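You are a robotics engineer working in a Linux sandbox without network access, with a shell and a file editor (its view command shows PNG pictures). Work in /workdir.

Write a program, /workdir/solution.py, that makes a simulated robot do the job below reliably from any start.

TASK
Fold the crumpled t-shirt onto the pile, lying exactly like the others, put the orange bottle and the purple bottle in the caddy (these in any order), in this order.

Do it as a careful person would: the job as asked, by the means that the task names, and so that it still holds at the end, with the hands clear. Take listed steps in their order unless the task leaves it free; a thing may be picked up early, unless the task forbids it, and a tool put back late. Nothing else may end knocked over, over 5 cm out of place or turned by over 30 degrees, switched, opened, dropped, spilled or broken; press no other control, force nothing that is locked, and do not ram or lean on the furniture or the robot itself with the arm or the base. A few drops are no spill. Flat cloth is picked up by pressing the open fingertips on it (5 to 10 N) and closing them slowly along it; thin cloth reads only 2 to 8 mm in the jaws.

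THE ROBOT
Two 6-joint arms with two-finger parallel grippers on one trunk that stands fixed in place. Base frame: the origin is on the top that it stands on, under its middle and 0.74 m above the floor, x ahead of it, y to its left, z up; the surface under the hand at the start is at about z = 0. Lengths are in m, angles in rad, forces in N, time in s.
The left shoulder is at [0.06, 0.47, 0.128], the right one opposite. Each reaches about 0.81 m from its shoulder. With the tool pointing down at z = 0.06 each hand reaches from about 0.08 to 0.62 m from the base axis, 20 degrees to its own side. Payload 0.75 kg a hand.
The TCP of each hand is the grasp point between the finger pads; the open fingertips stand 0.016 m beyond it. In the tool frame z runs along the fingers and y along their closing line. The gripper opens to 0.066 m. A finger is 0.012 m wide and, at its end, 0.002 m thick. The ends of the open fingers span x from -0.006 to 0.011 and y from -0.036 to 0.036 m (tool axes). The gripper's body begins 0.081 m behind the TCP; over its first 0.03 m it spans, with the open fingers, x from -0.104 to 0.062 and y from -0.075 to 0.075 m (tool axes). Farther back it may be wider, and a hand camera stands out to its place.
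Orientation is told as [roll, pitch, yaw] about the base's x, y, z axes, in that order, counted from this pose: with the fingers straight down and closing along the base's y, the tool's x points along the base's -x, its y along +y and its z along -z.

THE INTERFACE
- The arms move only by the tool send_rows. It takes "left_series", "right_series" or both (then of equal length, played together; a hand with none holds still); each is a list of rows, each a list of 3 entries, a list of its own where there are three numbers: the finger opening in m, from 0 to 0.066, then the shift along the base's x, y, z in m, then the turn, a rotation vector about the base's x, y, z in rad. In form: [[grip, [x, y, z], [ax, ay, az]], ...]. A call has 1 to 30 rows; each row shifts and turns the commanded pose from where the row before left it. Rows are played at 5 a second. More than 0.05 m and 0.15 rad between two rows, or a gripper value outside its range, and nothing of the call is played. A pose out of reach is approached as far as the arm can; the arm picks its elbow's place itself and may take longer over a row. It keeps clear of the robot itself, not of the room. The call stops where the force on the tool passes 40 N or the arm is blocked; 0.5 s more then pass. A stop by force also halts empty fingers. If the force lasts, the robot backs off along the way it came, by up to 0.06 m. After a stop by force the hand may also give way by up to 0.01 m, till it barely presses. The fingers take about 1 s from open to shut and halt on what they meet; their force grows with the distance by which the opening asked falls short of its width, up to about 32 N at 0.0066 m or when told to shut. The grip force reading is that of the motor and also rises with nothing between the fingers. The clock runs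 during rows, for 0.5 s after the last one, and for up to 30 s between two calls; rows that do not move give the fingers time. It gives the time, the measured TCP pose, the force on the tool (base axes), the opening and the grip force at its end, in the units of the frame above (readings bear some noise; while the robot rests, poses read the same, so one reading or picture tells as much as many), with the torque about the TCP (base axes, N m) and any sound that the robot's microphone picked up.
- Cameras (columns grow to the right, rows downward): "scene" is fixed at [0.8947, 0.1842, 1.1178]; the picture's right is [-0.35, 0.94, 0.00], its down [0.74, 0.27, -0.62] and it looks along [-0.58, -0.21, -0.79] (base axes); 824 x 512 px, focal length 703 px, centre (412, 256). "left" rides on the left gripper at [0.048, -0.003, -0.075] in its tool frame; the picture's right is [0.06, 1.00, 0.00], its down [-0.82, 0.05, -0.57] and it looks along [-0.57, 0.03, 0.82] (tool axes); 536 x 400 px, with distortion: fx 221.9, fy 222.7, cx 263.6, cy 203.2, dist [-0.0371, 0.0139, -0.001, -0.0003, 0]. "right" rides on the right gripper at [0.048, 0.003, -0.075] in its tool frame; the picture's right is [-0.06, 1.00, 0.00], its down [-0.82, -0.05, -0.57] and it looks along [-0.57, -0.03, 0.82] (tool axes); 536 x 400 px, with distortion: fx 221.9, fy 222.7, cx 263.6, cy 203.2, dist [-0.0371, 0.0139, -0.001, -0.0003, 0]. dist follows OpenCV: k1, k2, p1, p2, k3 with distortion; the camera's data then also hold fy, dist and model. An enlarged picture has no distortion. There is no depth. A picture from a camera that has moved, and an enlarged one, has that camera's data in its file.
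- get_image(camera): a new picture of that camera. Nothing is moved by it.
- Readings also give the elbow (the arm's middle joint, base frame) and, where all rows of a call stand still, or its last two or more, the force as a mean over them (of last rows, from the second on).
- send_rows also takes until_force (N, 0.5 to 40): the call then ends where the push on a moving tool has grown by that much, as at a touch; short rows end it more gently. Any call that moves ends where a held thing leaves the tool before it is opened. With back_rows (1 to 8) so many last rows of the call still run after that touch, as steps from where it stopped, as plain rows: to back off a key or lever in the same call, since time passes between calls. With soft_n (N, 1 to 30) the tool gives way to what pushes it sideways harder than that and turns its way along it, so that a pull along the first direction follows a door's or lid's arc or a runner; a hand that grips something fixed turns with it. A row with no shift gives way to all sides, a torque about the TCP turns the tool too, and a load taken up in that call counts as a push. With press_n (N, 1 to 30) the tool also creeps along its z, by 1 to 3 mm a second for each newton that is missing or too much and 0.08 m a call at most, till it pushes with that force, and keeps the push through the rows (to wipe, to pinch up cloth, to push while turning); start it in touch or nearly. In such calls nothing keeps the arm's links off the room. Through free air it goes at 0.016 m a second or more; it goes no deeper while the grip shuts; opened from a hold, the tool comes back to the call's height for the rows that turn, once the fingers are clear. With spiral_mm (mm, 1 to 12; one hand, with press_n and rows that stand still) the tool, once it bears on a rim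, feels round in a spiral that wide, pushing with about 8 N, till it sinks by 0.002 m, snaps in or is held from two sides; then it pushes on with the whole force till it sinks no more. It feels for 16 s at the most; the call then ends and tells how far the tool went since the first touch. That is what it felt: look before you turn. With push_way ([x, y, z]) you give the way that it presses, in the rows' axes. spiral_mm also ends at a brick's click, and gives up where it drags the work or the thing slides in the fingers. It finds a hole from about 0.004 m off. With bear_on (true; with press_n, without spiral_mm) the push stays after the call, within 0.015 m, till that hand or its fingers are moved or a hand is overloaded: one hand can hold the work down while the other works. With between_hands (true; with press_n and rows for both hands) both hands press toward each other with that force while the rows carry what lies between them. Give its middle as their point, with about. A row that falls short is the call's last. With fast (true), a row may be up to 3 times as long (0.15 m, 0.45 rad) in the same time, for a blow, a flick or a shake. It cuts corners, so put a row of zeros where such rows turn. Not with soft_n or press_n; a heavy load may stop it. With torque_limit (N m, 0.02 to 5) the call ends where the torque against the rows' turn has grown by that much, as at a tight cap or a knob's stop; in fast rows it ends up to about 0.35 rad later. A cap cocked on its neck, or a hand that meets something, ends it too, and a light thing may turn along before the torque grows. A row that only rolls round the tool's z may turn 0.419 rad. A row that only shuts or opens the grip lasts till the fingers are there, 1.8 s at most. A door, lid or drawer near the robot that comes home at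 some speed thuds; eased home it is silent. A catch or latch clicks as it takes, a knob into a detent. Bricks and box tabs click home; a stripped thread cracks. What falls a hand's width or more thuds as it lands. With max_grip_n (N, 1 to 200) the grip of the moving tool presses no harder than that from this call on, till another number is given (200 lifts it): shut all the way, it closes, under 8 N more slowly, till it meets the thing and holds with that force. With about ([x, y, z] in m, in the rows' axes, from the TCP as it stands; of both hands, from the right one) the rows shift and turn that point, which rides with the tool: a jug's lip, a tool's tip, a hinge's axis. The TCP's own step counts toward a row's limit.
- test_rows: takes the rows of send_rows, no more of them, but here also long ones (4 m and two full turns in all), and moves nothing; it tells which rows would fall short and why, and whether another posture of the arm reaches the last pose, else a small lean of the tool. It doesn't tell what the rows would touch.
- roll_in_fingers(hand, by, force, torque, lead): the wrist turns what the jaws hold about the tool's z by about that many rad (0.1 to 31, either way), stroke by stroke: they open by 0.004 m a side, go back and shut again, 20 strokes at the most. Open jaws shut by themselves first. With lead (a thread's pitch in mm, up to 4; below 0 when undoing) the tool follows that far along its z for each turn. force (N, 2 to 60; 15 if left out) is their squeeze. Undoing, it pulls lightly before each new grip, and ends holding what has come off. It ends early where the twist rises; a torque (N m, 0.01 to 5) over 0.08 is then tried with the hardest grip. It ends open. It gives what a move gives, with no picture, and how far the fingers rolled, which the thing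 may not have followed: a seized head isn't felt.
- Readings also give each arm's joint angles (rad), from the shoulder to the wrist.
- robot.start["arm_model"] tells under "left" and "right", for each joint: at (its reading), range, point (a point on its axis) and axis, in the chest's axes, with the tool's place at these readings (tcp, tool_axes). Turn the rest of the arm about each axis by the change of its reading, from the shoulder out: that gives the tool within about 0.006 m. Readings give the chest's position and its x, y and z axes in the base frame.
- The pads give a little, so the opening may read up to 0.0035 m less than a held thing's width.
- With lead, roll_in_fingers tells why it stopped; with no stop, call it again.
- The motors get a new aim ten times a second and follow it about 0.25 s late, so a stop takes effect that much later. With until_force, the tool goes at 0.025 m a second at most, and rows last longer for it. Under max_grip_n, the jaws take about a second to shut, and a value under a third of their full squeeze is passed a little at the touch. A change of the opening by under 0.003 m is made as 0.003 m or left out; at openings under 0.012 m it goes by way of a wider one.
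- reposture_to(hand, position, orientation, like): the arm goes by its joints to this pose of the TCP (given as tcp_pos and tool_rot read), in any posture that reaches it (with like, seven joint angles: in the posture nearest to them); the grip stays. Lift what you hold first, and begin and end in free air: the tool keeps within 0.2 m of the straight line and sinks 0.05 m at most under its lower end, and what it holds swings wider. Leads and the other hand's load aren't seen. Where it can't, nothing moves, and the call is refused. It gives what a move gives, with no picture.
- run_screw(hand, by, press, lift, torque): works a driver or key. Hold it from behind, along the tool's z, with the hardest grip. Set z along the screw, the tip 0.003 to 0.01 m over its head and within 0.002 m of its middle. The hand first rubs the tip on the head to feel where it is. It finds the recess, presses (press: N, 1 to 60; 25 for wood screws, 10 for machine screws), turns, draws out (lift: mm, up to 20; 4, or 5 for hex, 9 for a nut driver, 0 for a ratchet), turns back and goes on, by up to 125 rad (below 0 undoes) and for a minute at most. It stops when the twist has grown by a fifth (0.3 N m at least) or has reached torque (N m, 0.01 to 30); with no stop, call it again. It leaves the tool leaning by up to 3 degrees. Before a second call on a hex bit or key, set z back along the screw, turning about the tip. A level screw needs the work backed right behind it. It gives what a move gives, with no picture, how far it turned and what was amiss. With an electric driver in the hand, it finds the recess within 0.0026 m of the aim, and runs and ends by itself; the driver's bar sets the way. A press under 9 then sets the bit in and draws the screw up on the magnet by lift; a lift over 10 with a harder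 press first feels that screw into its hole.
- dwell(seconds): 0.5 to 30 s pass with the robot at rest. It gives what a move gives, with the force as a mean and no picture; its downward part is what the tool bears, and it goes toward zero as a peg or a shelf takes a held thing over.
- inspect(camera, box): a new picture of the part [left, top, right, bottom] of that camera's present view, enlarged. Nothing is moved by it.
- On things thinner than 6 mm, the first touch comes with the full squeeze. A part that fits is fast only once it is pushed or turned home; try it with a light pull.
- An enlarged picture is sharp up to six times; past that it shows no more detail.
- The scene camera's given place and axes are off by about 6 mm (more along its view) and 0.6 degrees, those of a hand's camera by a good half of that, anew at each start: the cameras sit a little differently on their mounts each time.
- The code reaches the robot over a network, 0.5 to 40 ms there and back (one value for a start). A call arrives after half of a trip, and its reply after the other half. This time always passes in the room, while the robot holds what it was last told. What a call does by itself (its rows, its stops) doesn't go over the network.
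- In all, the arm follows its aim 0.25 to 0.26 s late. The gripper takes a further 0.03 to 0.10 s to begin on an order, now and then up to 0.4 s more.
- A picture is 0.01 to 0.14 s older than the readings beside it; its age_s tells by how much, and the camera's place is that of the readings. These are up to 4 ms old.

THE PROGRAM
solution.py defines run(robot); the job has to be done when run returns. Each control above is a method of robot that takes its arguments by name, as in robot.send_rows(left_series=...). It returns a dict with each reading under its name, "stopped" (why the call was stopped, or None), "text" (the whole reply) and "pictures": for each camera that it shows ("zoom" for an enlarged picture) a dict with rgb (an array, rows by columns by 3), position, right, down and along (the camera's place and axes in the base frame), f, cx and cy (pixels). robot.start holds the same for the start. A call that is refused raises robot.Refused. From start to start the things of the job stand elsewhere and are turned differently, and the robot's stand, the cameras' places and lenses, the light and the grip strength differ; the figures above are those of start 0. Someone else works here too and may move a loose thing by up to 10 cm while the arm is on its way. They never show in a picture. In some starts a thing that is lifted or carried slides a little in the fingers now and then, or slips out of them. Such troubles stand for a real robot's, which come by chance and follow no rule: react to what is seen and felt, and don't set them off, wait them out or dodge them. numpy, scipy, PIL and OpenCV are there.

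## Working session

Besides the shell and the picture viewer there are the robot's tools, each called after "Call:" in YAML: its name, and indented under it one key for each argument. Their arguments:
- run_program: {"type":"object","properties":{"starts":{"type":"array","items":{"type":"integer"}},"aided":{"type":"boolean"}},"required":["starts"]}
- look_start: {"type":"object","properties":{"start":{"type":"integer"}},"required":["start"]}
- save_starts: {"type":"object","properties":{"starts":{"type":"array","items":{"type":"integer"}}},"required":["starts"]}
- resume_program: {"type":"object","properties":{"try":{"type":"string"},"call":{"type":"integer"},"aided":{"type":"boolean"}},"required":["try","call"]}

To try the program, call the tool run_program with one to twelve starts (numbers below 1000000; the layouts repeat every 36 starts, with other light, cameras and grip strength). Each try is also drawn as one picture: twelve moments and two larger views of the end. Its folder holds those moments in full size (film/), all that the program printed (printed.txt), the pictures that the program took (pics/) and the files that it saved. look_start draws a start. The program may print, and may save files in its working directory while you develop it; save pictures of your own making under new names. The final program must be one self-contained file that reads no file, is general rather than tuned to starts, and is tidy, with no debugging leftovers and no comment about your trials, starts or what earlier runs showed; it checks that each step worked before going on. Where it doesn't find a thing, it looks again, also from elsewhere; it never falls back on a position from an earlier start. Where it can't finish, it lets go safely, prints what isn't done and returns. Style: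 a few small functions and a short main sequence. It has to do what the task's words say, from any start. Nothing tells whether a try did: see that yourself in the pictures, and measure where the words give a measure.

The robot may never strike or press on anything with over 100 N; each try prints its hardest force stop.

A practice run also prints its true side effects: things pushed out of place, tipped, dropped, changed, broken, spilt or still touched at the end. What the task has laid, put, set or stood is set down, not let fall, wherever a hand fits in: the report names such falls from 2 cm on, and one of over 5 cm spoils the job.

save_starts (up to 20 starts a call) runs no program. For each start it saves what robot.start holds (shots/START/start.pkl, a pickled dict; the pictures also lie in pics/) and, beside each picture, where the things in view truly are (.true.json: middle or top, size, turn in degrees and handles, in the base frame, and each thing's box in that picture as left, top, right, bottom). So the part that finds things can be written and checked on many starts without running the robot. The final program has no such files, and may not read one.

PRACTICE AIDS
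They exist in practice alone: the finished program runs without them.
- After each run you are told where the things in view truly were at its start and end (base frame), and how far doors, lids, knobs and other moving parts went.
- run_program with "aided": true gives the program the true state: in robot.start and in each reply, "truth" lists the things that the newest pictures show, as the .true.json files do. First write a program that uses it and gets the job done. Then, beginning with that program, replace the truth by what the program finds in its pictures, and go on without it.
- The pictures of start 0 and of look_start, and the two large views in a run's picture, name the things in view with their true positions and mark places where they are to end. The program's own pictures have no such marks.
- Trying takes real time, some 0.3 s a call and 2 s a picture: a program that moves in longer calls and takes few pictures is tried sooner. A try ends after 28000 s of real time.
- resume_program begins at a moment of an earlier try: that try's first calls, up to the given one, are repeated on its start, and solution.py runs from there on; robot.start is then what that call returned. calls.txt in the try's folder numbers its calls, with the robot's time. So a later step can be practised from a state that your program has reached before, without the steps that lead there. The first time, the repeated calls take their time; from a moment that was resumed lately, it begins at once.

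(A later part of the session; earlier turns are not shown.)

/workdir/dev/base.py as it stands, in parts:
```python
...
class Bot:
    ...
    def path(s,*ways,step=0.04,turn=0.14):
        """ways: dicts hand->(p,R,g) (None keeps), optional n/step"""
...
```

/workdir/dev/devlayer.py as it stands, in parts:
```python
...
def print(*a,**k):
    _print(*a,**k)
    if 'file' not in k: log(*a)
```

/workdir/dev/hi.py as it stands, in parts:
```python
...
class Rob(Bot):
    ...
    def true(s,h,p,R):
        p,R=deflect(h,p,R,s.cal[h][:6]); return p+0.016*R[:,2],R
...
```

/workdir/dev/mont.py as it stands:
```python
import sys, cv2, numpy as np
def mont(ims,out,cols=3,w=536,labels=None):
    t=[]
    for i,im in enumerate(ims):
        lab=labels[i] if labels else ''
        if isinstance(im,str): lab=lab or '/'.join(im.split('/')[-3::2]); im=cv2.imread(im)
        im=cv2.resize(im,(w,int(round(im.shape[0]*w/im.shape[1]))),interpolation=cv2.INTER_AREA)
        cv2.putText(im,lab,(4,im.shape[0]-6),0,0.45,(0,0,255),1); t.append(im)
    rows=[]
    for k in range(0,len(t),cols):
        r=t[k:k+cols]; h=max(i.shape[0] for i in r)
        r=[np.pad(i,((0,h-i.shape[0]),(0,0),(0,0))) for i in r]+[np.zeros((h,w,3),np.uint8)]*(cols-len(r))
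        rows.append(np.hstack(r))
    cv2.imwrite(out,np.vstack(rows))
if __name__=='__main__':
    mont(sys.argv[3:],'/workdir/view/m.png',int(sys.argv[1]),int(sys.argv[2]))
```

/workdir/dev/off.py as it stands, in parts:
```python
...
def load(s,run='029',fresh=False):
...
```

View /workdir/view/m1.png

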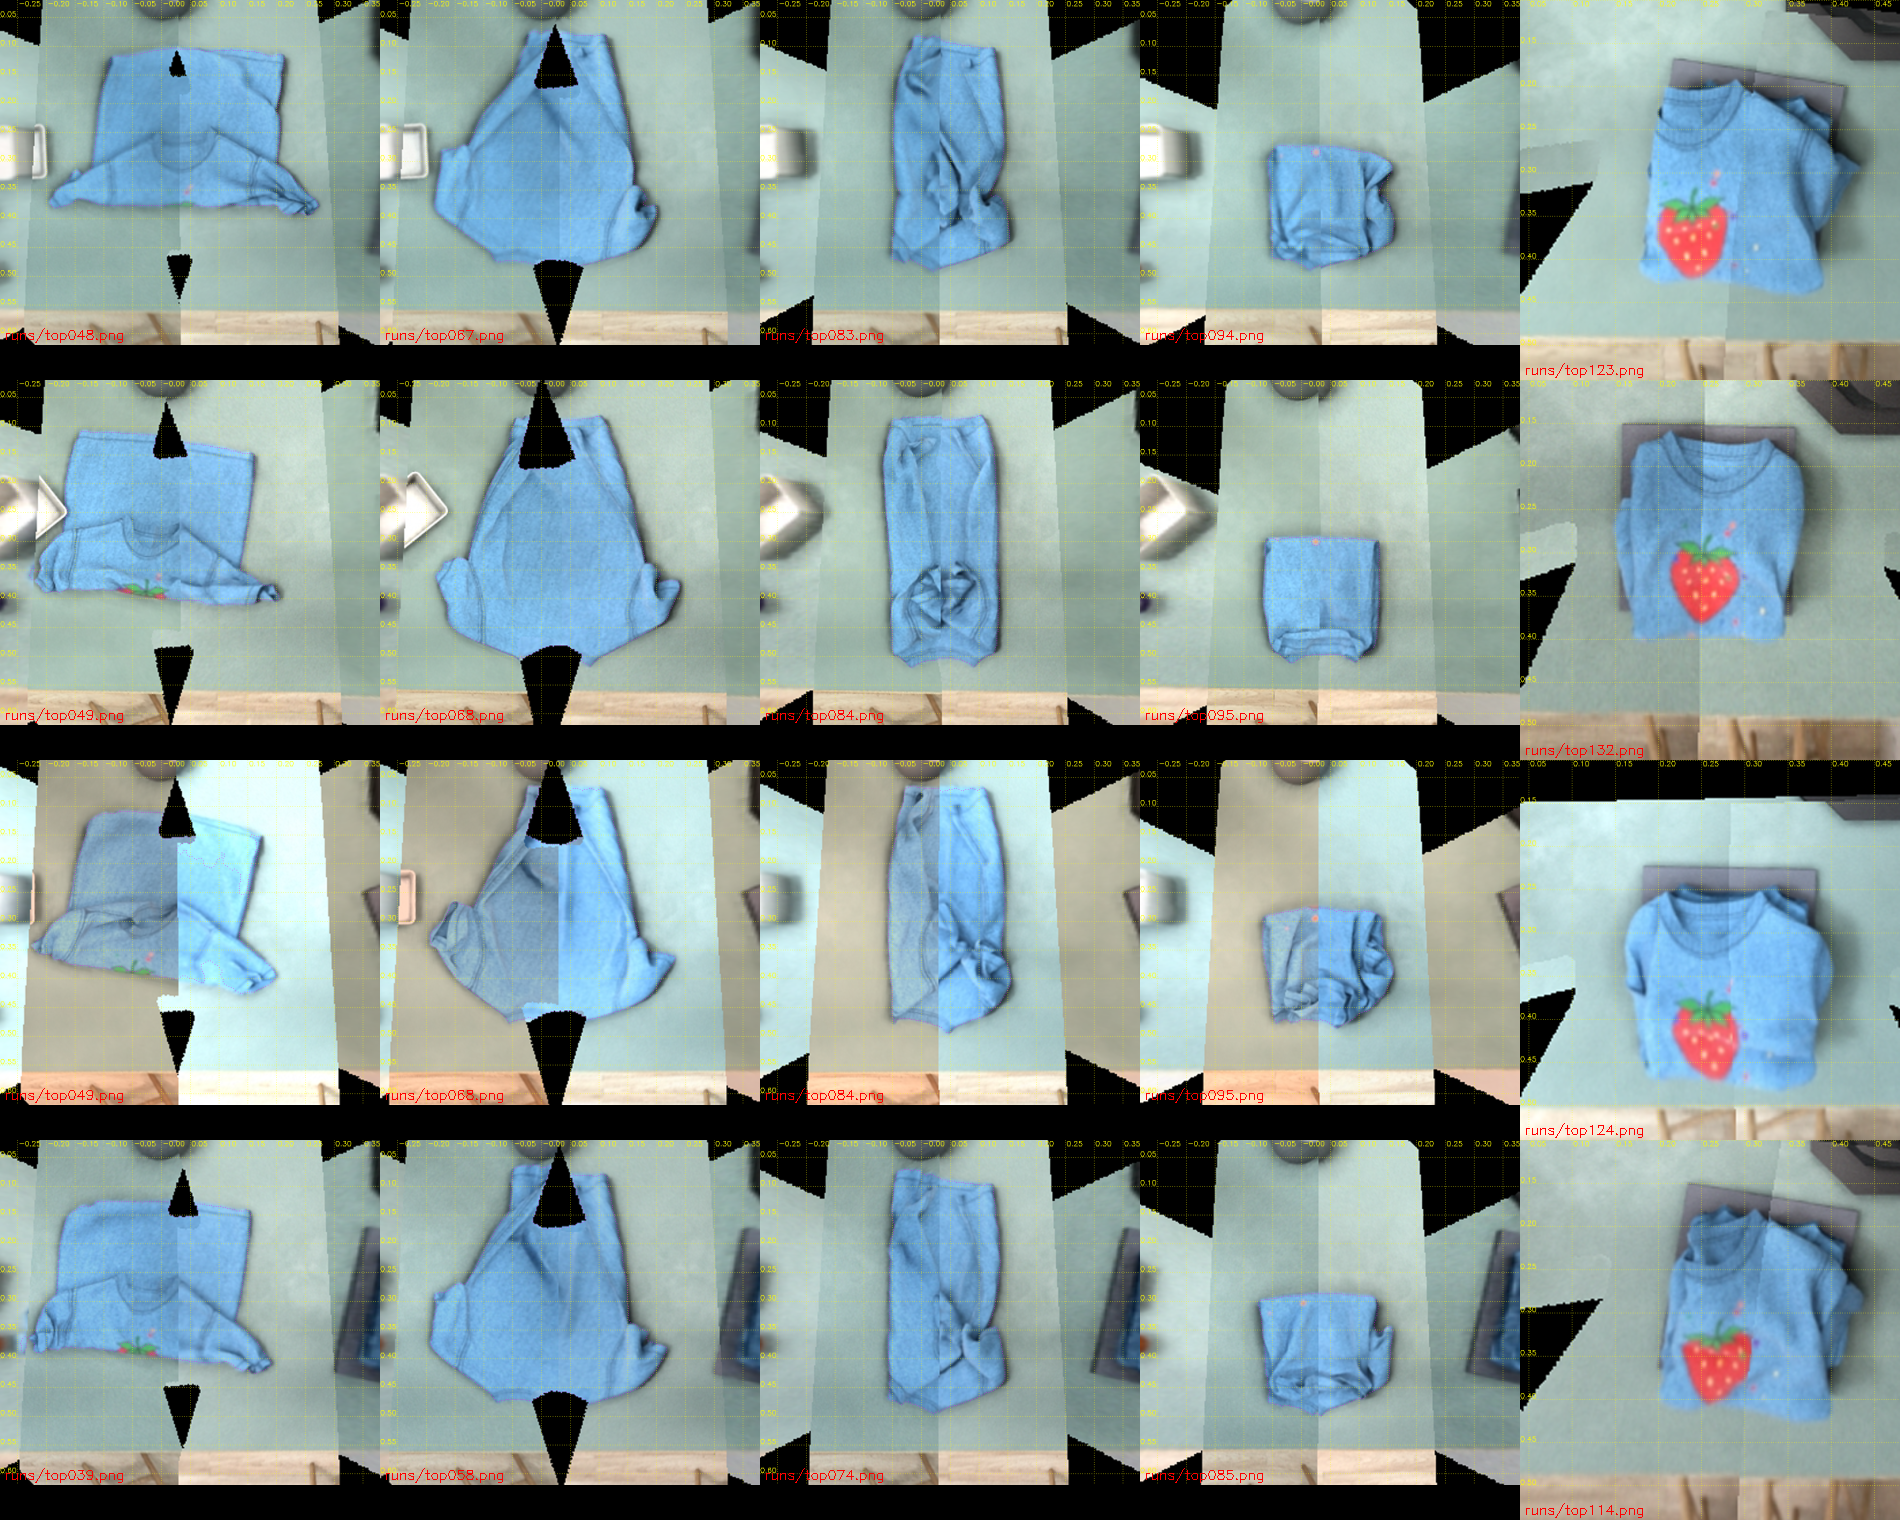

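View /workdir/view/m.png

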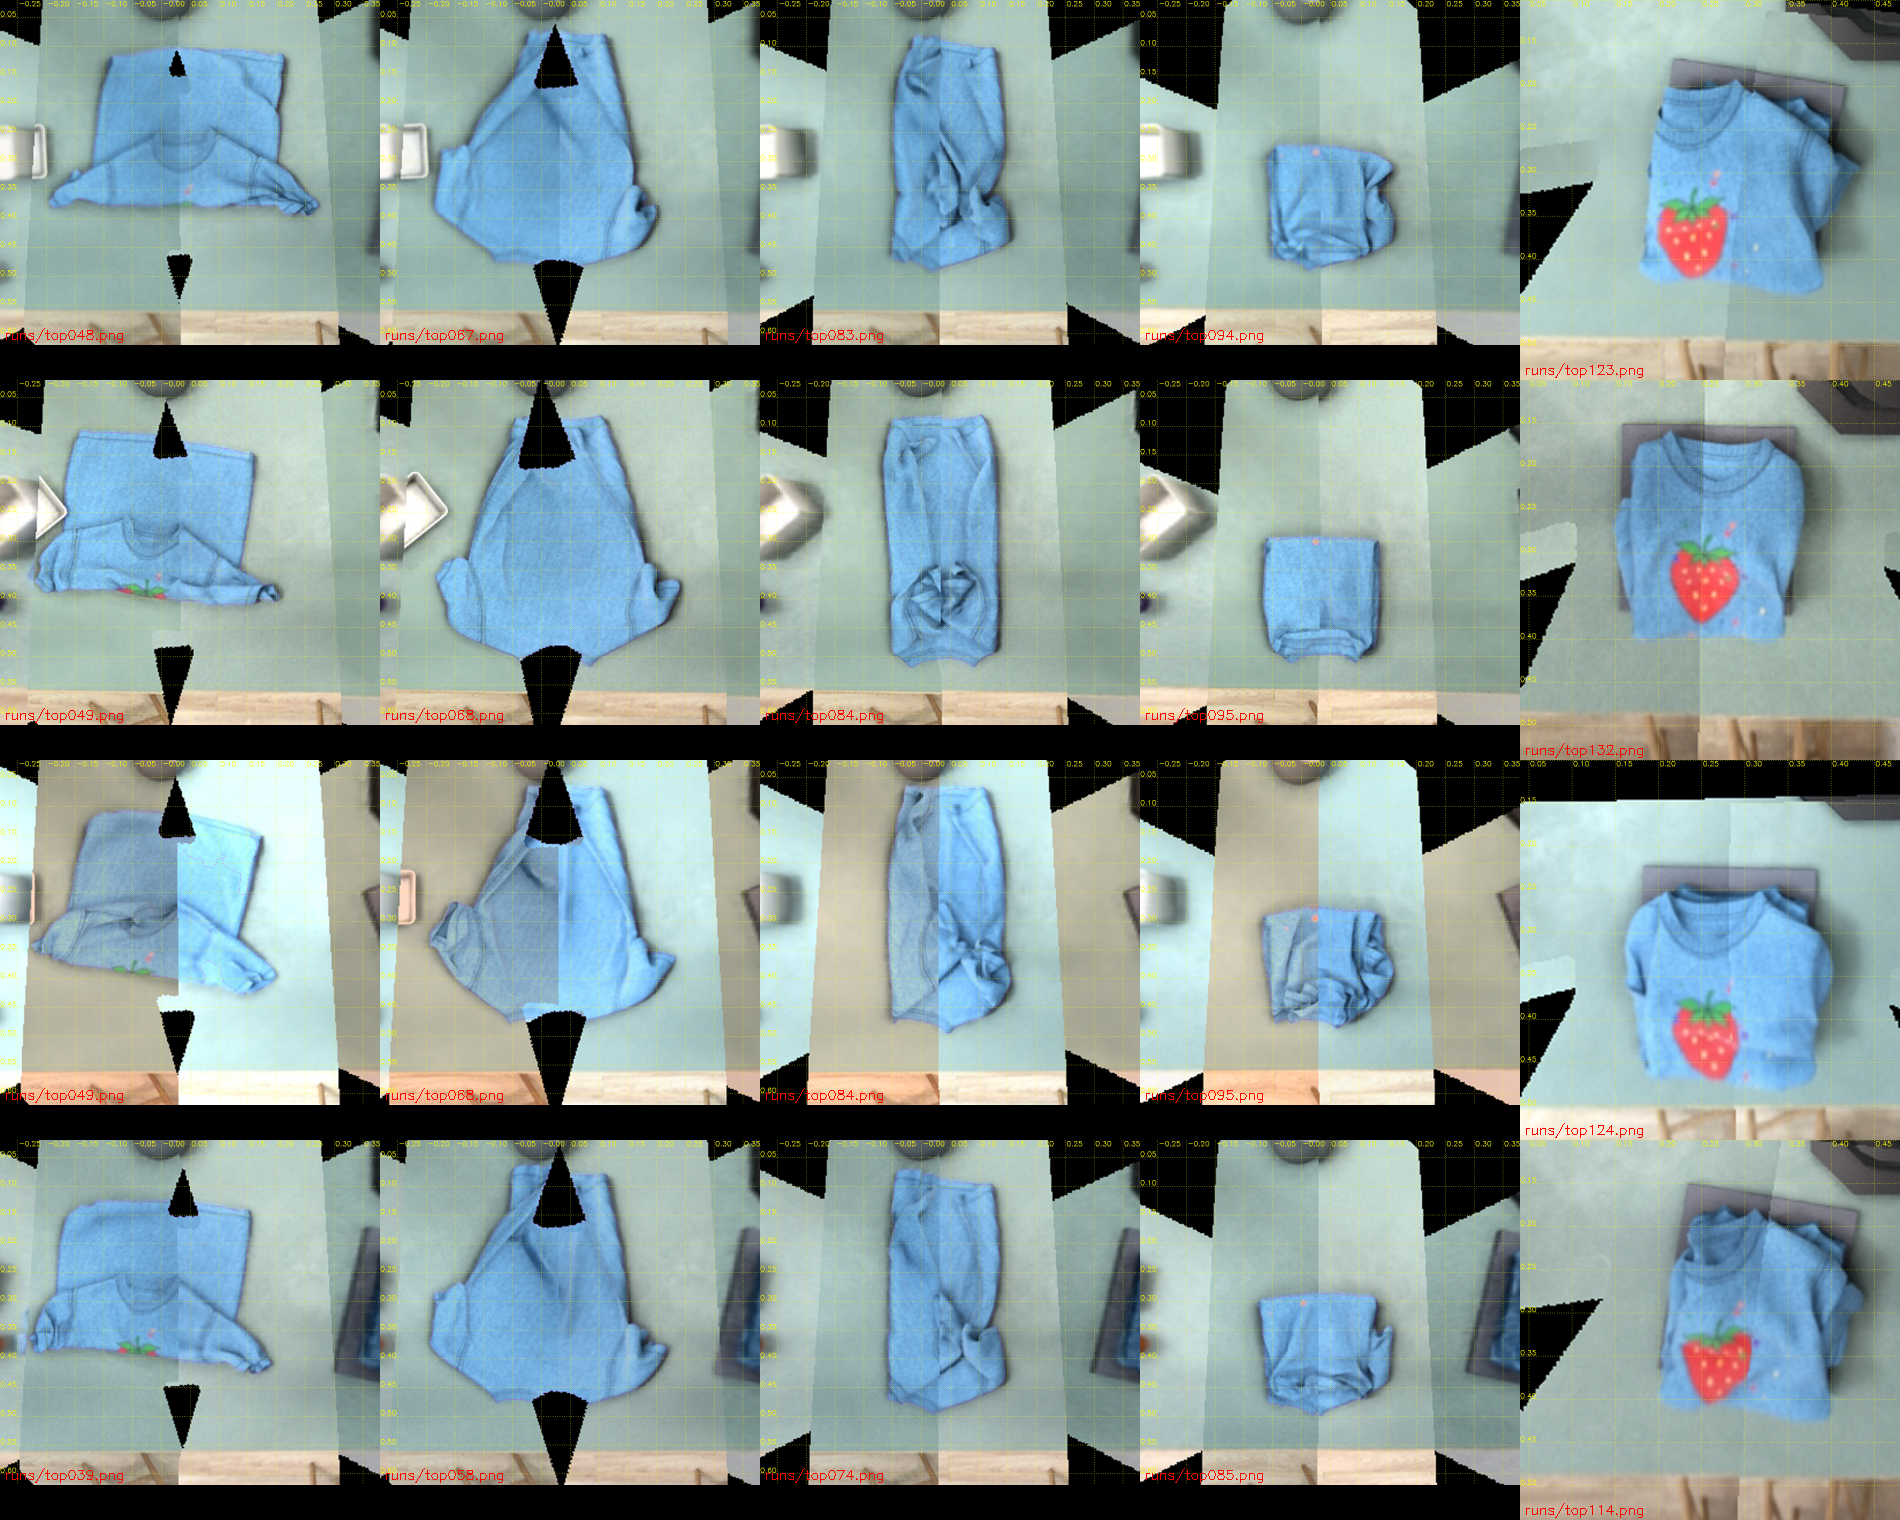

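```bash
cd /workdir && sed -i "s#'/'.join(im.split('/')\[-3::2\])#'/'.join(im.split('/')[1:2]+im.split('/')[-1:])#" dev/mont.py; f=""; for s in 5 8 11 6; do g=$(ls runs/032_start$s/top*.png | tail -n +2 | tr '\n' ' '); f="$f $g"; [ $s = 11 ] && f="$f runs/032_start11/top038.png"; done; python3 dev/mont.py 5 340 $f; grep -h "spread_by_cuffs.pinch:689" runs/032_start*/log.txt | cut -c1-150
```

```text
[40] spread_by_cuffs.pinch:689 t=51.9 w=240 | l [207 112   2] F[ 0 -2  9] g0.0065 | r [336 -21   1] F[-1 -2  9] g0.004 
[41] spread_by_cuffs.pinch:689 t=55.0 w=267 | l [229 242   2] F[0 0 7] g0.0063 | r [302  70   3] F[-1  1  8] g0.0078 
[41] spread_by_cuffs.pinch:689 t=54.4 w=278 | l [210 201   1] F[-1 -1  9] g0.0067 | r [312  46   6] F[-4 -4  8] g0.007 
[41] spread_by_cuffs.pinch:689 t=52.3 w=256 | l [303 150   1] F[-1 -1  9] g0.0063 | r [416   7   7] F[3 5 9] g0.0019 
[31] spread_by_cuffs.pinch:689 t=40.0 w=289 | l [225  80   4] F[ 1 -2  8] g0.0057 | r [342 -63   4] F[-2 -2  8] g0.0042 
[41] spread_by_cuffs.pinch:689 t=49.7 w=173 | l [283 136   0] F[0 0 7] g0.0043 | r [438  37   2] F[-2  0  8] g0.0018 
[41] spread_by_cuffs.pinch:689 t=51.6 w=171 | l [196 262   2] F[1 0 9] g0.0043 | r [291 109   4] F[-2 -4  9] g0.0027 
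[40] spread_by_cuffs.pinch:689 t=55.9 w=279 | l [315 246   2] F[-1  1  9] g0.0042 | r [381  73   2] F[-2 -4  9] g0.0036 
```

View /workdir/view/m.png

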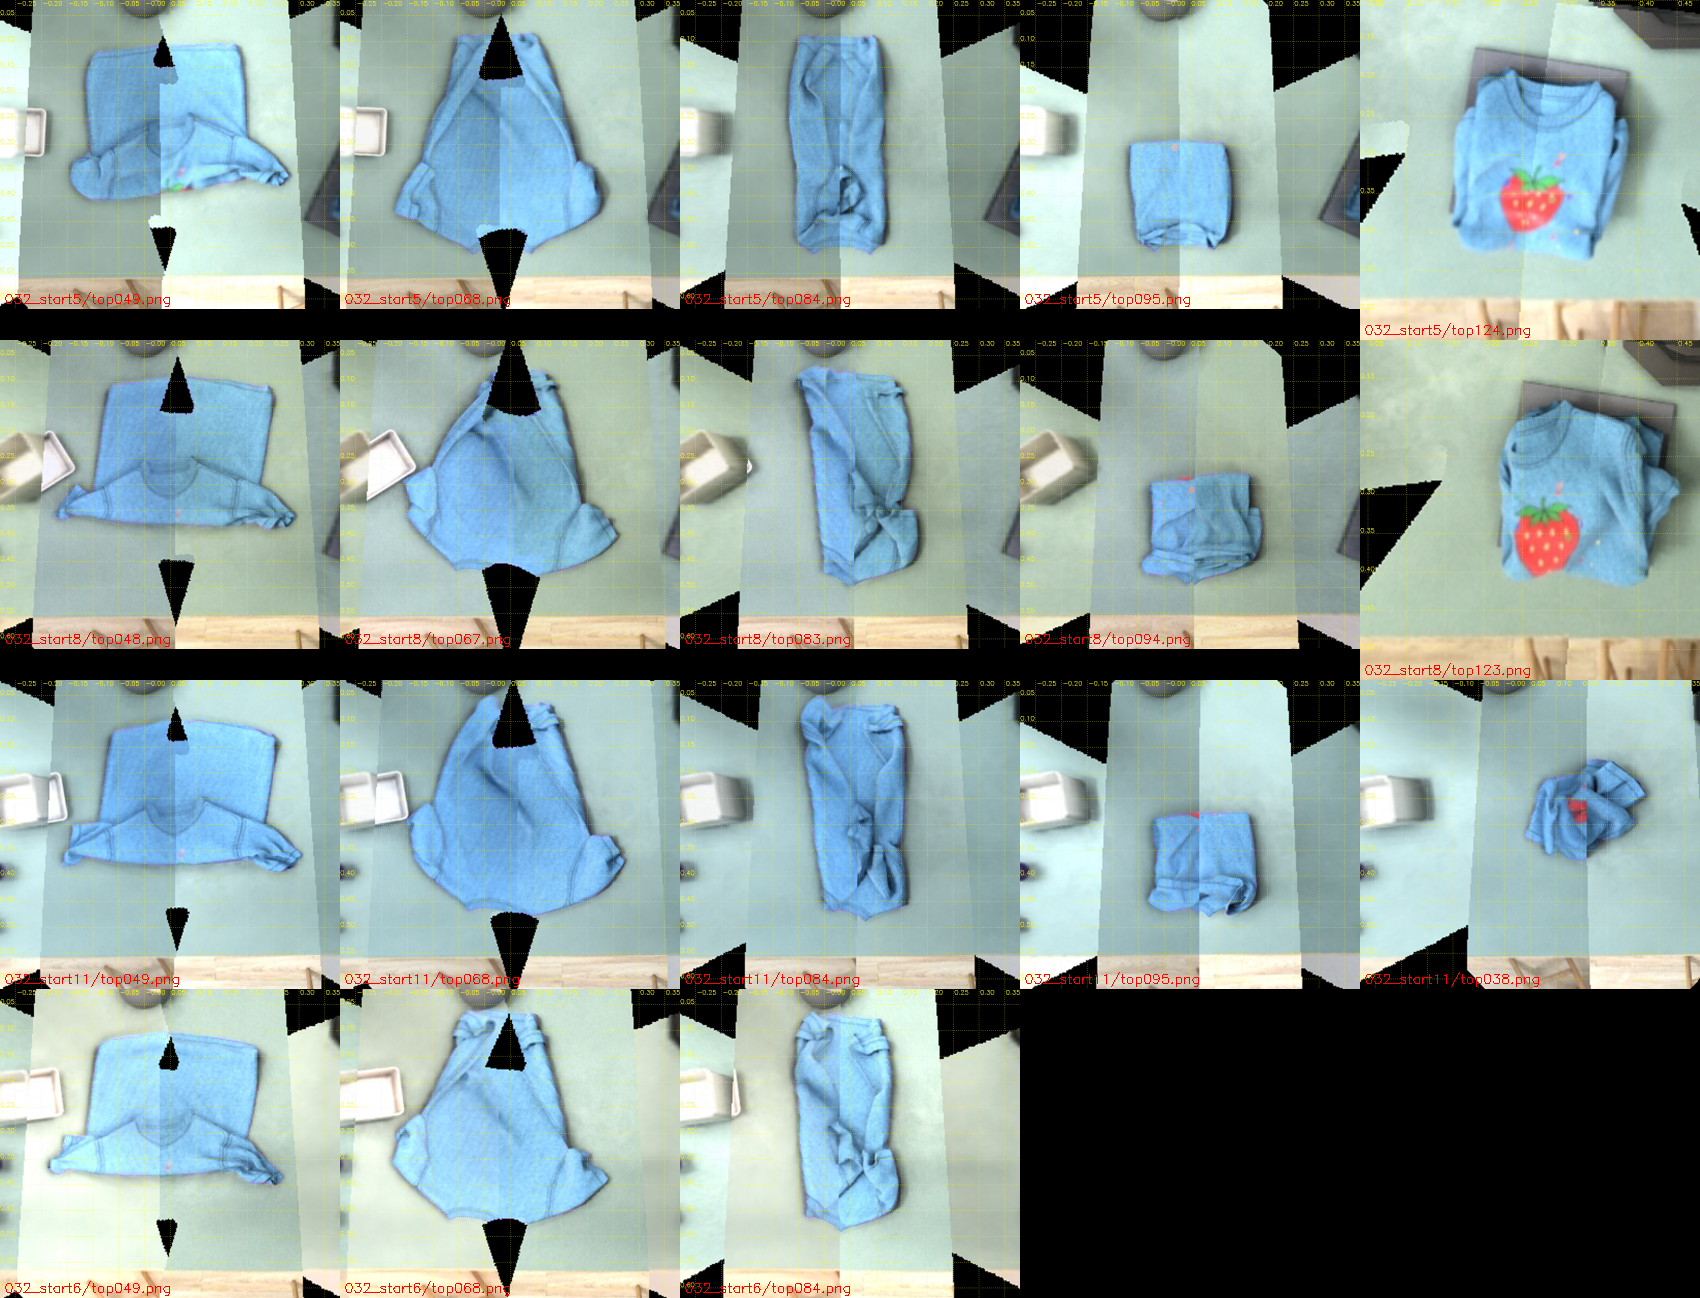

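```bash
cd /workdir && ls runs/032_start1/film runs/032_start6/film runs/032_start8/film runs/032_start11/film| tr '\n' ' '; for s in 1 2 3 4 5 6 8 11; do echo $s; grep -h "lay_face_down.pinch:689\|run.lay_face_down:75[24]\|run.lay_face_down:748" runs/032_start$s/log.txt | cut -c1-150; grep truth runs/032_start$s/log.txt | sed -n 2,3p | cut -c1-160; done
```

```text
runs/032_start1/film: 00_0s.png 01_18s.png 02_42s.png 03_63s.png 04_85s.png 05_105s.png 06_123s.png 07_148s.png 08_177s.png 09_210s.png 10_251s.png 11_286s.png  runs/032_start11/film: 00_0s.png 01_13s.png 02_38s.png 03_55s.png 04_74s.png 05_88s.png 06_108s.png 07_125s.png 08_151s.png 09_168s.png 10_203s.png 11_225s.png  runs/032_start6/film: 00_0s.png 01_13s.png 02_31s.png 03_43s.png 04_56s.png 05_67s.png 06_80s.png 07_91s.png 08_105s.png 09_124s.png 10_138s.png 11_153s.png  runs/032_start8/film: 00_0s.png 01_18s.png 02_42s.png 03_62s.png 04_84s.png 05_101s.png 06_127s.png 07_157s.png 08_186s.png 09_223s.png 10_261s.png 11_293s.png 1
[51] lay_face_down.pinch:689 t=74.4 w=577 | l [129 201   2] F[ 1 -1  7] g0.0029 | r [131 -75   0] F[ 1  2 11] g0.004 
[52] run.lay_face_down:748 t=79.6 w=657 | l [522 170 439] F[-3  2 -4] g0.0029 | r [ 520 -108  439] F[-2 -1 -1] g0.004 
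[53] run.lay_face_down:752 t=84.6 w=738 | l [114 168  31] F[0 0 3] g0.0029 | r [ 115 -112   29] F[1 3 1] g0.0036 
[54] run.lay_face_down:754 t=85.3 w=751 | l [111 168  13] F[ 0 -1  2] g0.0029 | r [ 110 -110   11] F[0 1 2] g0.0036 
   truth [[0.156, -0.09, 0.001], [0.111, 0.214, 0.012], [0.37, 0.255, 0.003], [0.368, -0.175, 0.014]] neck [0.249, 0.039, 0.006] top 0.031 corners [[0.369, -0.1
   truth [[0.13, -0.031, 0.021], [0.107, 0.065, 0.016], [0.384, 0.183, 0.001], [0.335, -0.134, 0.007]] neck [0.473, -0.024, 0.005] top 0.054 corners [[0.471, -0
2
[52] lay_face_down.pinch:689 t=76.9 w=577 | l [162 147   0] F[ 0 -3  9] g0.003 | r [ 123 -131    4] F[0 3 9] g0.003 
[53] run.lay_face_down:748 t=82.1 w=658 | l [521 168 439] F[-5  2 -5] g0.003 | r [ 520 -105  439] F[-6 -4 -6] g0.003 
[54] run.lay_face_down:752 t=87.0 w=734 | l [113 172  29] F[ 0 -3  2] g0.003 | r [ 113 -110   34] F[0 3 2] g0.003 
[55] run.lay_face_down:754 t=87.8 w=746 | l [109 171  10] F[0 1 1] g0.003 | r [ 111 -110   11] F[0 1 1] g0.003 
   truth [[0.117, -0.132, 0.002], [0.144, 0.163, 0.002], [0.386, 0.198, 0.008], [0.368, -0.189, 0.014]] neck [0.272, -0.011, 0.013] top 0.035 corners [[0.398, 0
   truth [[0.113, -0.012, 0.011], [0.106, 0.076, 0.02], [0.374, 0.232, 0.001], [0.387, -0.131, 0.01]] neck [0.502, 0.035, 0.002] top 0.034 corners [[0.515, -0.0
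3
[52] lay_face_down.pinch:689 t=75.0 w=543 | l [167 162   1] F[ 0 -3  7] g0.0022 | r [ 139 -116    5] F[0 2 9] g0.003 
[53] run.lay_face_down:748 t=80.2 w=608 | l [519 168 446] F[ 0 -2  3] g0.0022 | r [ 521 -108  442] F[-1  0  1] g0.003 
[54] run.lay_face_down:752 t=85.2 w=672 | l [116 172  23] F[ 0 -2  2] g0.0022 | r [ 116 -110   26] F[0 1 2] g0.003 
[55] run.lay_face_down:754 t=85.9 w=686 | l [111 169  12] F[ 1 -1  2] g0.0022 | r [ 111 -109   12] F[0 2 2] g0.003 
   truth [[0.13, -0.097, 0.002], [0.145, 0.166, 0.002], [0.39, 0.182, 0.003], [0.337, -0.204, 0.005]] neck [0.283, -0.009, 0.02] top 0.035 corners [[0.404, 0.19
   truth [[0.08, -0.024, 0.02], [0.103, 0.074, 0.017], [0.367, 0.208, 0.011], [0.331, -0.186, 0.016]] neck [0.47, -0.002, 0.003] top 0.044 corners [[0.474, -0.0
4
[42] lay_face_down.pinch:689 t=62.0 w=573 | l [159 144   3] F[ 0 -1  9] g0.0025 | r [ 164 -152    4] F[0 0 9] g0.0027 
[43] run.lay_face_down:748 t=67.2 w=636 | l [520 170 442] F[-2  0  0] g0.0023 | r [ 521 -108  439] F[1 1 2] g0.0027 
[44] run.lay_face_down:752 t=72.1 w=698 | l [115 169  27] F[ 0 -1  3] g0.0023 | r [ 115 -110   28] F[0 1 2] g0.0025 
[45] run.lay_face_down:754 t=72.8 w=709 | l [111 168  12] F[ 0 -1  2] g0.0023 | r [ 112 -109   12] F[0 1 2] g0.0025 
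   truth [[0.149, -0.124, 0.002], [0.137, 0.153, 0.002], [0.399, 0.174, 0.012], [0.365, -0.205, 0.025]] neck [0.263, -0.021, 0.006] top 0.033 corners [[0.408, 0
   truth [[0.067, 0.001, 0.012], [0.101, 0.07, 0.017], [0.385, 0.198, 0.002], [0.329, -0.152, 0.007]] neck [0.472, -0.023, 0.002] top 0.04 corners [[0.474, -0.0
5
[52] lay_face_down.pinch:689 t=73.0 w=500 | l [123 168   1] F[ 0 -3  8] g0.0022 | r [137 -85   0] F[ 0  1 10] g0.004 
[53] run.lay_face_down:748 t=78.2 w=572 | l [520 163 440] F[ 1 -3  3] g0.0022 | r [ 517 -103  439] F[2 3 2] g0.0036 
[54] run.lay_face_down:752 t=83.2 w=629 | l [114 172  31] F[ 0 -6  1] g0.0022 | r [ 117 -112   32] F[0 6 1] g0.0036 
[55] run.lay_face_down:754 t=84.0 w=639 | l [112 169  12] F[ 1 -4  3] g0.0022 | r [ 111 -111    9] F[-1  2  2] g0.0036 
   truth [[0.131, -0.093, 0.002], [0.111, 0.171, 0.002], [0.352, 0.267, 0.003], [0.334, -0.137, 0.001]] neck [0.245, 0.048, 0.006] top 0.034 corners [[0.389, -0
   truth [[0.106, -0.013, 0.011], [0.11, 0.062, 0.016], [0.382, 0.197, 0.001], [0.431, -0.154, 0.027]] neck [0.499, 0.029, 0.002] top 0.034 corners [[0.513, 0.0
6
[52] lay_face_down.pinch:689 t=74.8 w=511 | l [146 204   2] F[ 1 -2  8] g0.0031 | r [143 -77   3] F[ 0  2 10] g0.0023 
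[53] run.lay_face_down:748 t=79.9 w=595 | l [520 171 444] F[-1  0  1] g0.0027 | r [ 522 -111  438] F[-3 -1 -2] g0.0023 
[54] run.lay_face_down:752 t=84.9 w=652 | l [117 169  25] F[ 0 -1  2] g0.0027 | r [ 114 -108   27] F[0 2 2] g0.0023 
[55] run.lay_face_down:754 t=85.8 w=666 | l [110 168  12] F[0 0 2] g0.0027 | r [ 111 -108   12] F[0 0 2] g0.0023 
   truth [[0.142, -0.05, 0.002], [0.136, 0.217, 0.002], [0.375, 0.251, 0.005], [0.364, -0.169, 0.012]] neck [0.264, 0.037, 0.006] top 0.033 corners [[0.389, 0.2
   truth [[0.11, -0.04, 0.029], [0.112, 0.071, 0.021], [0.384, 0.226, 0.002], [0.328, -0.131, 0.011]] neck [0.461, -0.011, 0.002] top 0.04 corners [[0.463, -0.0
8
[51] lay_face_down.pinch:689 t=78.4 w=620 | l [123 231   3] F[ 0 -2  9] g0.0024 | r [121 -53   3] F[-1  1  9] g0.0034 
[52] run.lay_face_down:748 t=83.8 w=703 | l [518 192 440] F[-2  1 -2] g0.0024 | r [521 -82 432] F[-6 -4 -6] g0.0032 
[53] run.lay_face_down:752 t=88.8 w=775 | l [116 199  31] F[ 1 -2  2] g0.0022 | r [115 -85  34] F[0 2 3] g0.0032 
[54] run.lay_face_down:754 t=89.5 w=785 | l [112 195  11] F[ 1 -1  1] g0.0022 | r [111 -83  11] F[0 3 2] g0.0032 
   truth [[0.138, -0.043, 0.002], [0.112, 0.238, 0.002], [0.357, 0.273, 0.004], [0.351, -0.156, 0.01]] neck [0.258, 0.047, 0.006] top 0.03 corners [[0.382, 0.27
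   truth [[0.12, -0.008, 0.026], [0.113, 0.083, 0.019], [0.408, 0.239, 0.001], [0.324, -0.119, 0.01]] neck [0.47, -0.004, 0.002] top 0.054 corners [[0.468, -0.0
11
[52] lay_face_down.pinch:689 t=76.8 w=537 | l [140 240   2] F[-1  0  8] g0.003 | r [133 -51   4] F[1 1 9] g0.0036 
[53] run.lay_face_down:748 t=82.2 w=605 | l [523 199 439] F[-2  0 -1] g0.003 | r [519 -75 440] F[-4 -2 -3] g0.003 
[54] run.lay_face_down:752 t=87.2 w=668 | l [114 208  30] F[ 0 -1  2] g0.003 | r [118 -75  27] F[0 0 2] g0.003 
[55] run.lay_face_down:754 t=87.9 w=677 | l [109 203  11] F[0 0 1] g0.003 | r [113 -75  12] F[1 1 2] g0.003 
   truth [[0.163, -0.042, 0.001], [0.136, 0.242, 0.002], [0.362, 0.283, 0.003], [0.368, -0.142, 0.008]] neck [0.265, 0.058, 0.006] top 0.032 corners [[0.387, 0.
   truth [[0.074, 0.0, 0.002], [0.111, 0.09, 0.02], [0.379, 0.25, 0.001], [0.314, -0.105, 0.011]] neck [0.466, 0.023, 0.002] top 0.044 corners [[0.47, -0.033, 0
```

```bash
cd /workdir && python3 - <<'E'
import cv2,sys
sys.path.insert(0,'dev')
from mont import mont
fs=['032_start1/film/04_85s','032_start1/film/05_105s','032_start6/film/06_80s','032_start6/film/07_91s','032_start6/film/08_105s','032_start11/film/05_88s','032_start8/film/04_84s','032_start8/film/05_101s']
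import glob
fs+= [f[5:-4] for s in (2,3,4,5) for f in sorted(glob.glob(f'runs/032_start{s}/film/*.png'))[4:5]]
ims=[cv2.imread(f'runs/{f}.png') for f in fs]; print(ims[0].shape)
H,W=ims[0].shape[:2]
mont([i[int(H*.25):,int(W*.2):int(W*.75)] for i in ims],'view/m.png',4,420,fs)
E
```

```text
(400, 640, 3)
```

View /workdir/view/m.png

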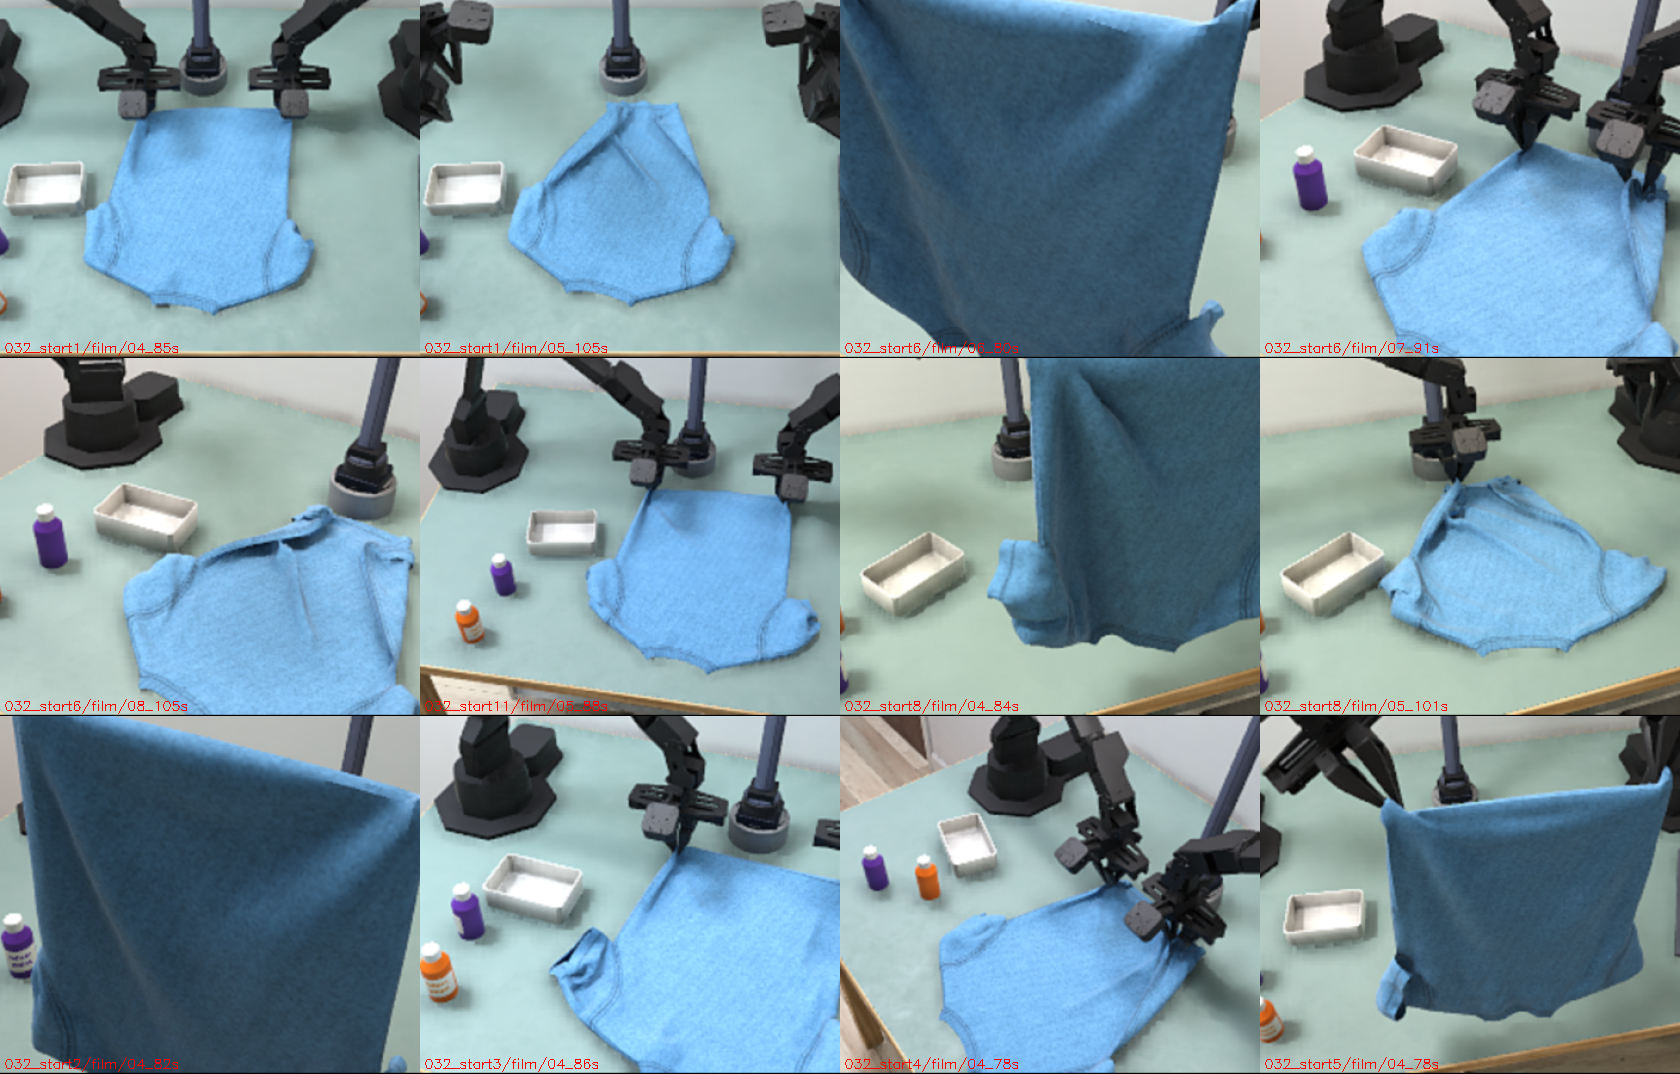

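```bash
cd /workdir && tail -n 42 runs/032_start2/log.txt | cut -c1-330; tail -n 6 runs/032_start11/log.txt | cut -c1-200; grep -A1 "> laid" runs/032_start5/log.txt; python3 - <<'E'
import json,glob
f=sorted(glob.glob('/workdir/shots/*/pics/*scene.true.json'))[0]
for t in json.load(open(f)) if isinstance(json.load(open(f)),list) else json.load(open(f)).get('things',[]):
    if 'shirt' in t['name']: print(t)
E
```

```text
[96] run.rest:181 t=165.6 w=1316 | r [ 280 -299  260] F[3 2 2] g0.0659 
[97] find_board.look:389 t=169.0 w=1320 | l [207 443 319] F[2 0 3] g0.0659 
[99] find_board.look:389 t=170.5 w=1323 | l [201 592 308] F[-2  0 -2] g0.0659 
[101] slide_pile.push_board:530 t=174.7 w=1329 | l [325 649  18] F[0 1 2] g0.0659 
[102] slide_pile.push_board:531 t=175.8 w=1330 | l [326 644   2] F[-1  3 17] g0.0659 
[103] slide_pile.push_board:532 t=181.6 w=1341 | l [324 364   3] F[2 1 0] g0.0659 
[104] slide_pile.push_board:533 t=183.1 w=1344 | l [322 408 164] F[ 0  0 -3] g0.0659 
[105] find_board.look:389 t=186.4 w=1348 | l [178 183 314] F[-1  3 -3] g0.0659 
[107] find_board.look:389 t=188.0 w=1351 | l [179 330 313] F[ 1 -1  3] g0.0659 
[109] slide_pile.push_board:530 t=191.5 w=1356 | l [486 261  12] F[0 0 0] g0.0659 
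[110] slide_pile.push_board:531 t=192.7 w=1357 | l [488 257  -2] F[ 5 -2 11] g0.0659 
[111] slide_pile.push_board:532 t=194.8 w=1361 | l [427 263  -2] F[ 7 -2  1] g0.0659 
[112] slide_pile.push_board:533 t=196.3 w=1363 | l [473 256 174] F[-7  3 -3] g0.0659 
[113] find_board.look:389 t=198.7 w=1366 | l [179 182 309] F[ 0 -1 -2] g0.0659 
[115] find_board.look:389 t=200.2 w=1369 | l [177 330 316] F[ 2 -3  2] g0.0659 
> board [0.318 0.511 9.392] [0.295 0.257 0.   ] [ 0.288  0.257 -1.313] [-0.105 -0.09   0.113  0.095]
[117] lay_on_pile.pinch:687 t=204.5 w=1378 | l [304 117  21] F[ 1 -1  2] g0.044 | r [305 -47  27] F[0 1 2] g0.044 
[118] lay_on_pile.pinch:688 t=205.7 w=1391 | l [308 115   9] F[0 0 3] g0.044 | r [306 -44  11] F[-3 -4  8] g0.044 
[119] lay_on_pile.pinch:689 t=207.6 w=1414 | l [311 112   5] F[-1  2  9] g0.0052 | r [308 -43  10] F[-3 -4  9] g0.0052 
[120] run.lay_on_pile:803 t=210.9 w=1462 | l [406 112 321] F[-5  3 -6] g0.0052 | r [407 -38 303] F[ 1  1 -2] g0.0044 
[121] run.lay_on_pile:811 t=214.2 w=1499 | l [167 342 315] F[ 1 -2  2] g0.0052 | r [157 182 321] F[-1 -7 -3] g0.0044 
[122] run.lay_on_pile:813 t=217.5 w=1539 | l [303 337 138] F[-2  0  1] g0.0052 | r [304 177 144] F[-4 -8 -2] g0.0044 
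[123] run.lay_on_pile:814 t=219.2 w=1566 | l [370 336  74] F[-4  0 -1] g0.0052 | r [366 181  78] F[-1  2  2] g0.0044 
[124] run.lay_on_pile:815 t=220.6 w=1581 | l [375 337  75] F[-3  0 -1] g0.0303 | r [374 176  70] F[2 4 2] g0.0296 
[125] run.lay_on_pile:816 t=222.7 w=1604 | l [407 337 177] F[ 1  0 -3] g0.0303 | r [397 181 156] F[ 0  0 -3] g0.0296 
[126] rest.rise:176 t=223.5 w=1605 | r [402 181 202] F[ 0  1 -2] g0.0296 
[127] run.rest:181 t=226.4 w=1610 | r [ 284 -300  282] F[3 3 2] g0.0659 
[128] find_board.look:389 t=229.8 w=1615 | l [170 188 313] F[ 0  2 -3] g0.0659 
[130] find_board.look:389 t=231.4 w=1621 | l [174 332 312] F[ 2 -2  2] g0.0659 
> laid [-0.119 -0.101  0.11   0.105]
   truth own [[0.242, 0.196, 0.061], [0.227, 0.334, 0.051], [0.283, 0.274, 0.062], [0.254, 0.216, 0.057]] neck [0.171, 0.272, 0.049] top 0.089 corners [[0.386, 0.349, 0.069], [0.19, 0.361, 0.047], [0.172, 0.182, 0.053], [0.393, 0.183, 0.063]]
[133] slide_pile.push_board:530 t=236.0 w=1632 | l [273 127  17] F[0 0 2] g0.0659 
[134] slide_pile.push_board:531 t=237.2 w=1634 | l [276 128  -2] F[ 1 -3 10] g0.0659 
[135] slide_pile.push_board:532 t=242.9 w=1792 | l [327 400   8] F[ 2 -3  0] g0.0659 
[136] slide_pile.push_board:533 t=244.5 w=1818 | l [340 364 165] F[ 1  1 -2] g0.0659 
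[137] find_board.look:389 t=247.8 w=1824 | l [213 413 314] F[ 0  0 -2] g0.0659 
[139] find_board.look:389 t=249.4 w=1829 | l [184 564 312] F[-1 -1 -2] g0.0659 
[141] find_board.look:389 t=251.2 w=1833 | l [212 417 362] F[-2  1 -4] g0.0659 
[143] find_board.look:389 t=252.7 w=1838 | l [184 568 359] F[ 0 -2 -3] g0.0659 
[145] find_board.look:389 t=254.5 w=1843 | l [217 416 335] F[-1  1 -1] g0.0659 
[147] find_board.look:389 t=256.1 w=1847 | l [186 563 324] F[ 0 -1  0] g0.0659 
FAILED 148 the pile's board is not to be seen
[121] run.lay_on_pile:811 t=212.4 w=1520 | l [210 386 316] F[2 0 2] g0.0063 | r [197 232 317] F[-3 -7 -3] g0.0055 
[122] run.lay_on_pile:813 t=215.2 w=1552 | l [346 378 137] F[-4  0  0] g0.0063 | r [352 227 143] F[-3 -5  0] g0.0055 
[123] run.lay_on_pile:814 t=216.9 w=1578 | l [419 379  74] F[-4  0  1] g0.0063 | r [410 232  74] F[-3 -4  3] g0.0055 
[124] run.lay_on_pile:815 t=222.6 w=1673 | l [422 378  73] F[-2  0  0] g0.0302 | r [422 226  73] F[1 0 1] g0.0306 
[125] run.lay_on_pile:816 t=224.6 w=1723 | l [453 377 171] F[ 2 -1 -2] g0.0302 | r [443 230 179] F[-3 -7  2] g0.0306 
[126] rest.rise:176 t=225.3 w=1725 | r [443 232 192] F[-2 -5  0] g0.0306 
> laid [-0.111 -0.099  0.116  0.109]
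   truth own [[0.244, 0.209, 0.051], [0.26, 0.375, 0.044], [0.304, 0.309, 0.054], [0.281, 0.269, 0.054]] neck [0.211, 0.289, 0.051] top 0.096 corners [[0.423, 0.341, 0.057], [0.227, 0.367, 0.055], [0.204, 0.209, 0.053], [0.399, 0.161, 0.065]]
{'name': 'painting t-shirt', 'centre': [0.289, 0.098, 0.032], 'corners': [[0.374, 0.023, 0.004], [0.273, 0.225, 0.009], [0.203, 0.166, 0.002], [0.332, -0.017, 0.003]], 'top_z': 0.111, 'own_corners': [[0.367, 0.082, 0.001], [0.295, 0.093, 0.001], [0.267, 0.207, 0.001], [0.322, 0.009, 0.001]], 'lies_open': 0.21, 'neck': [0.213, 0.142, 0.005], 'box': [417, 328, 559, 429]}
```

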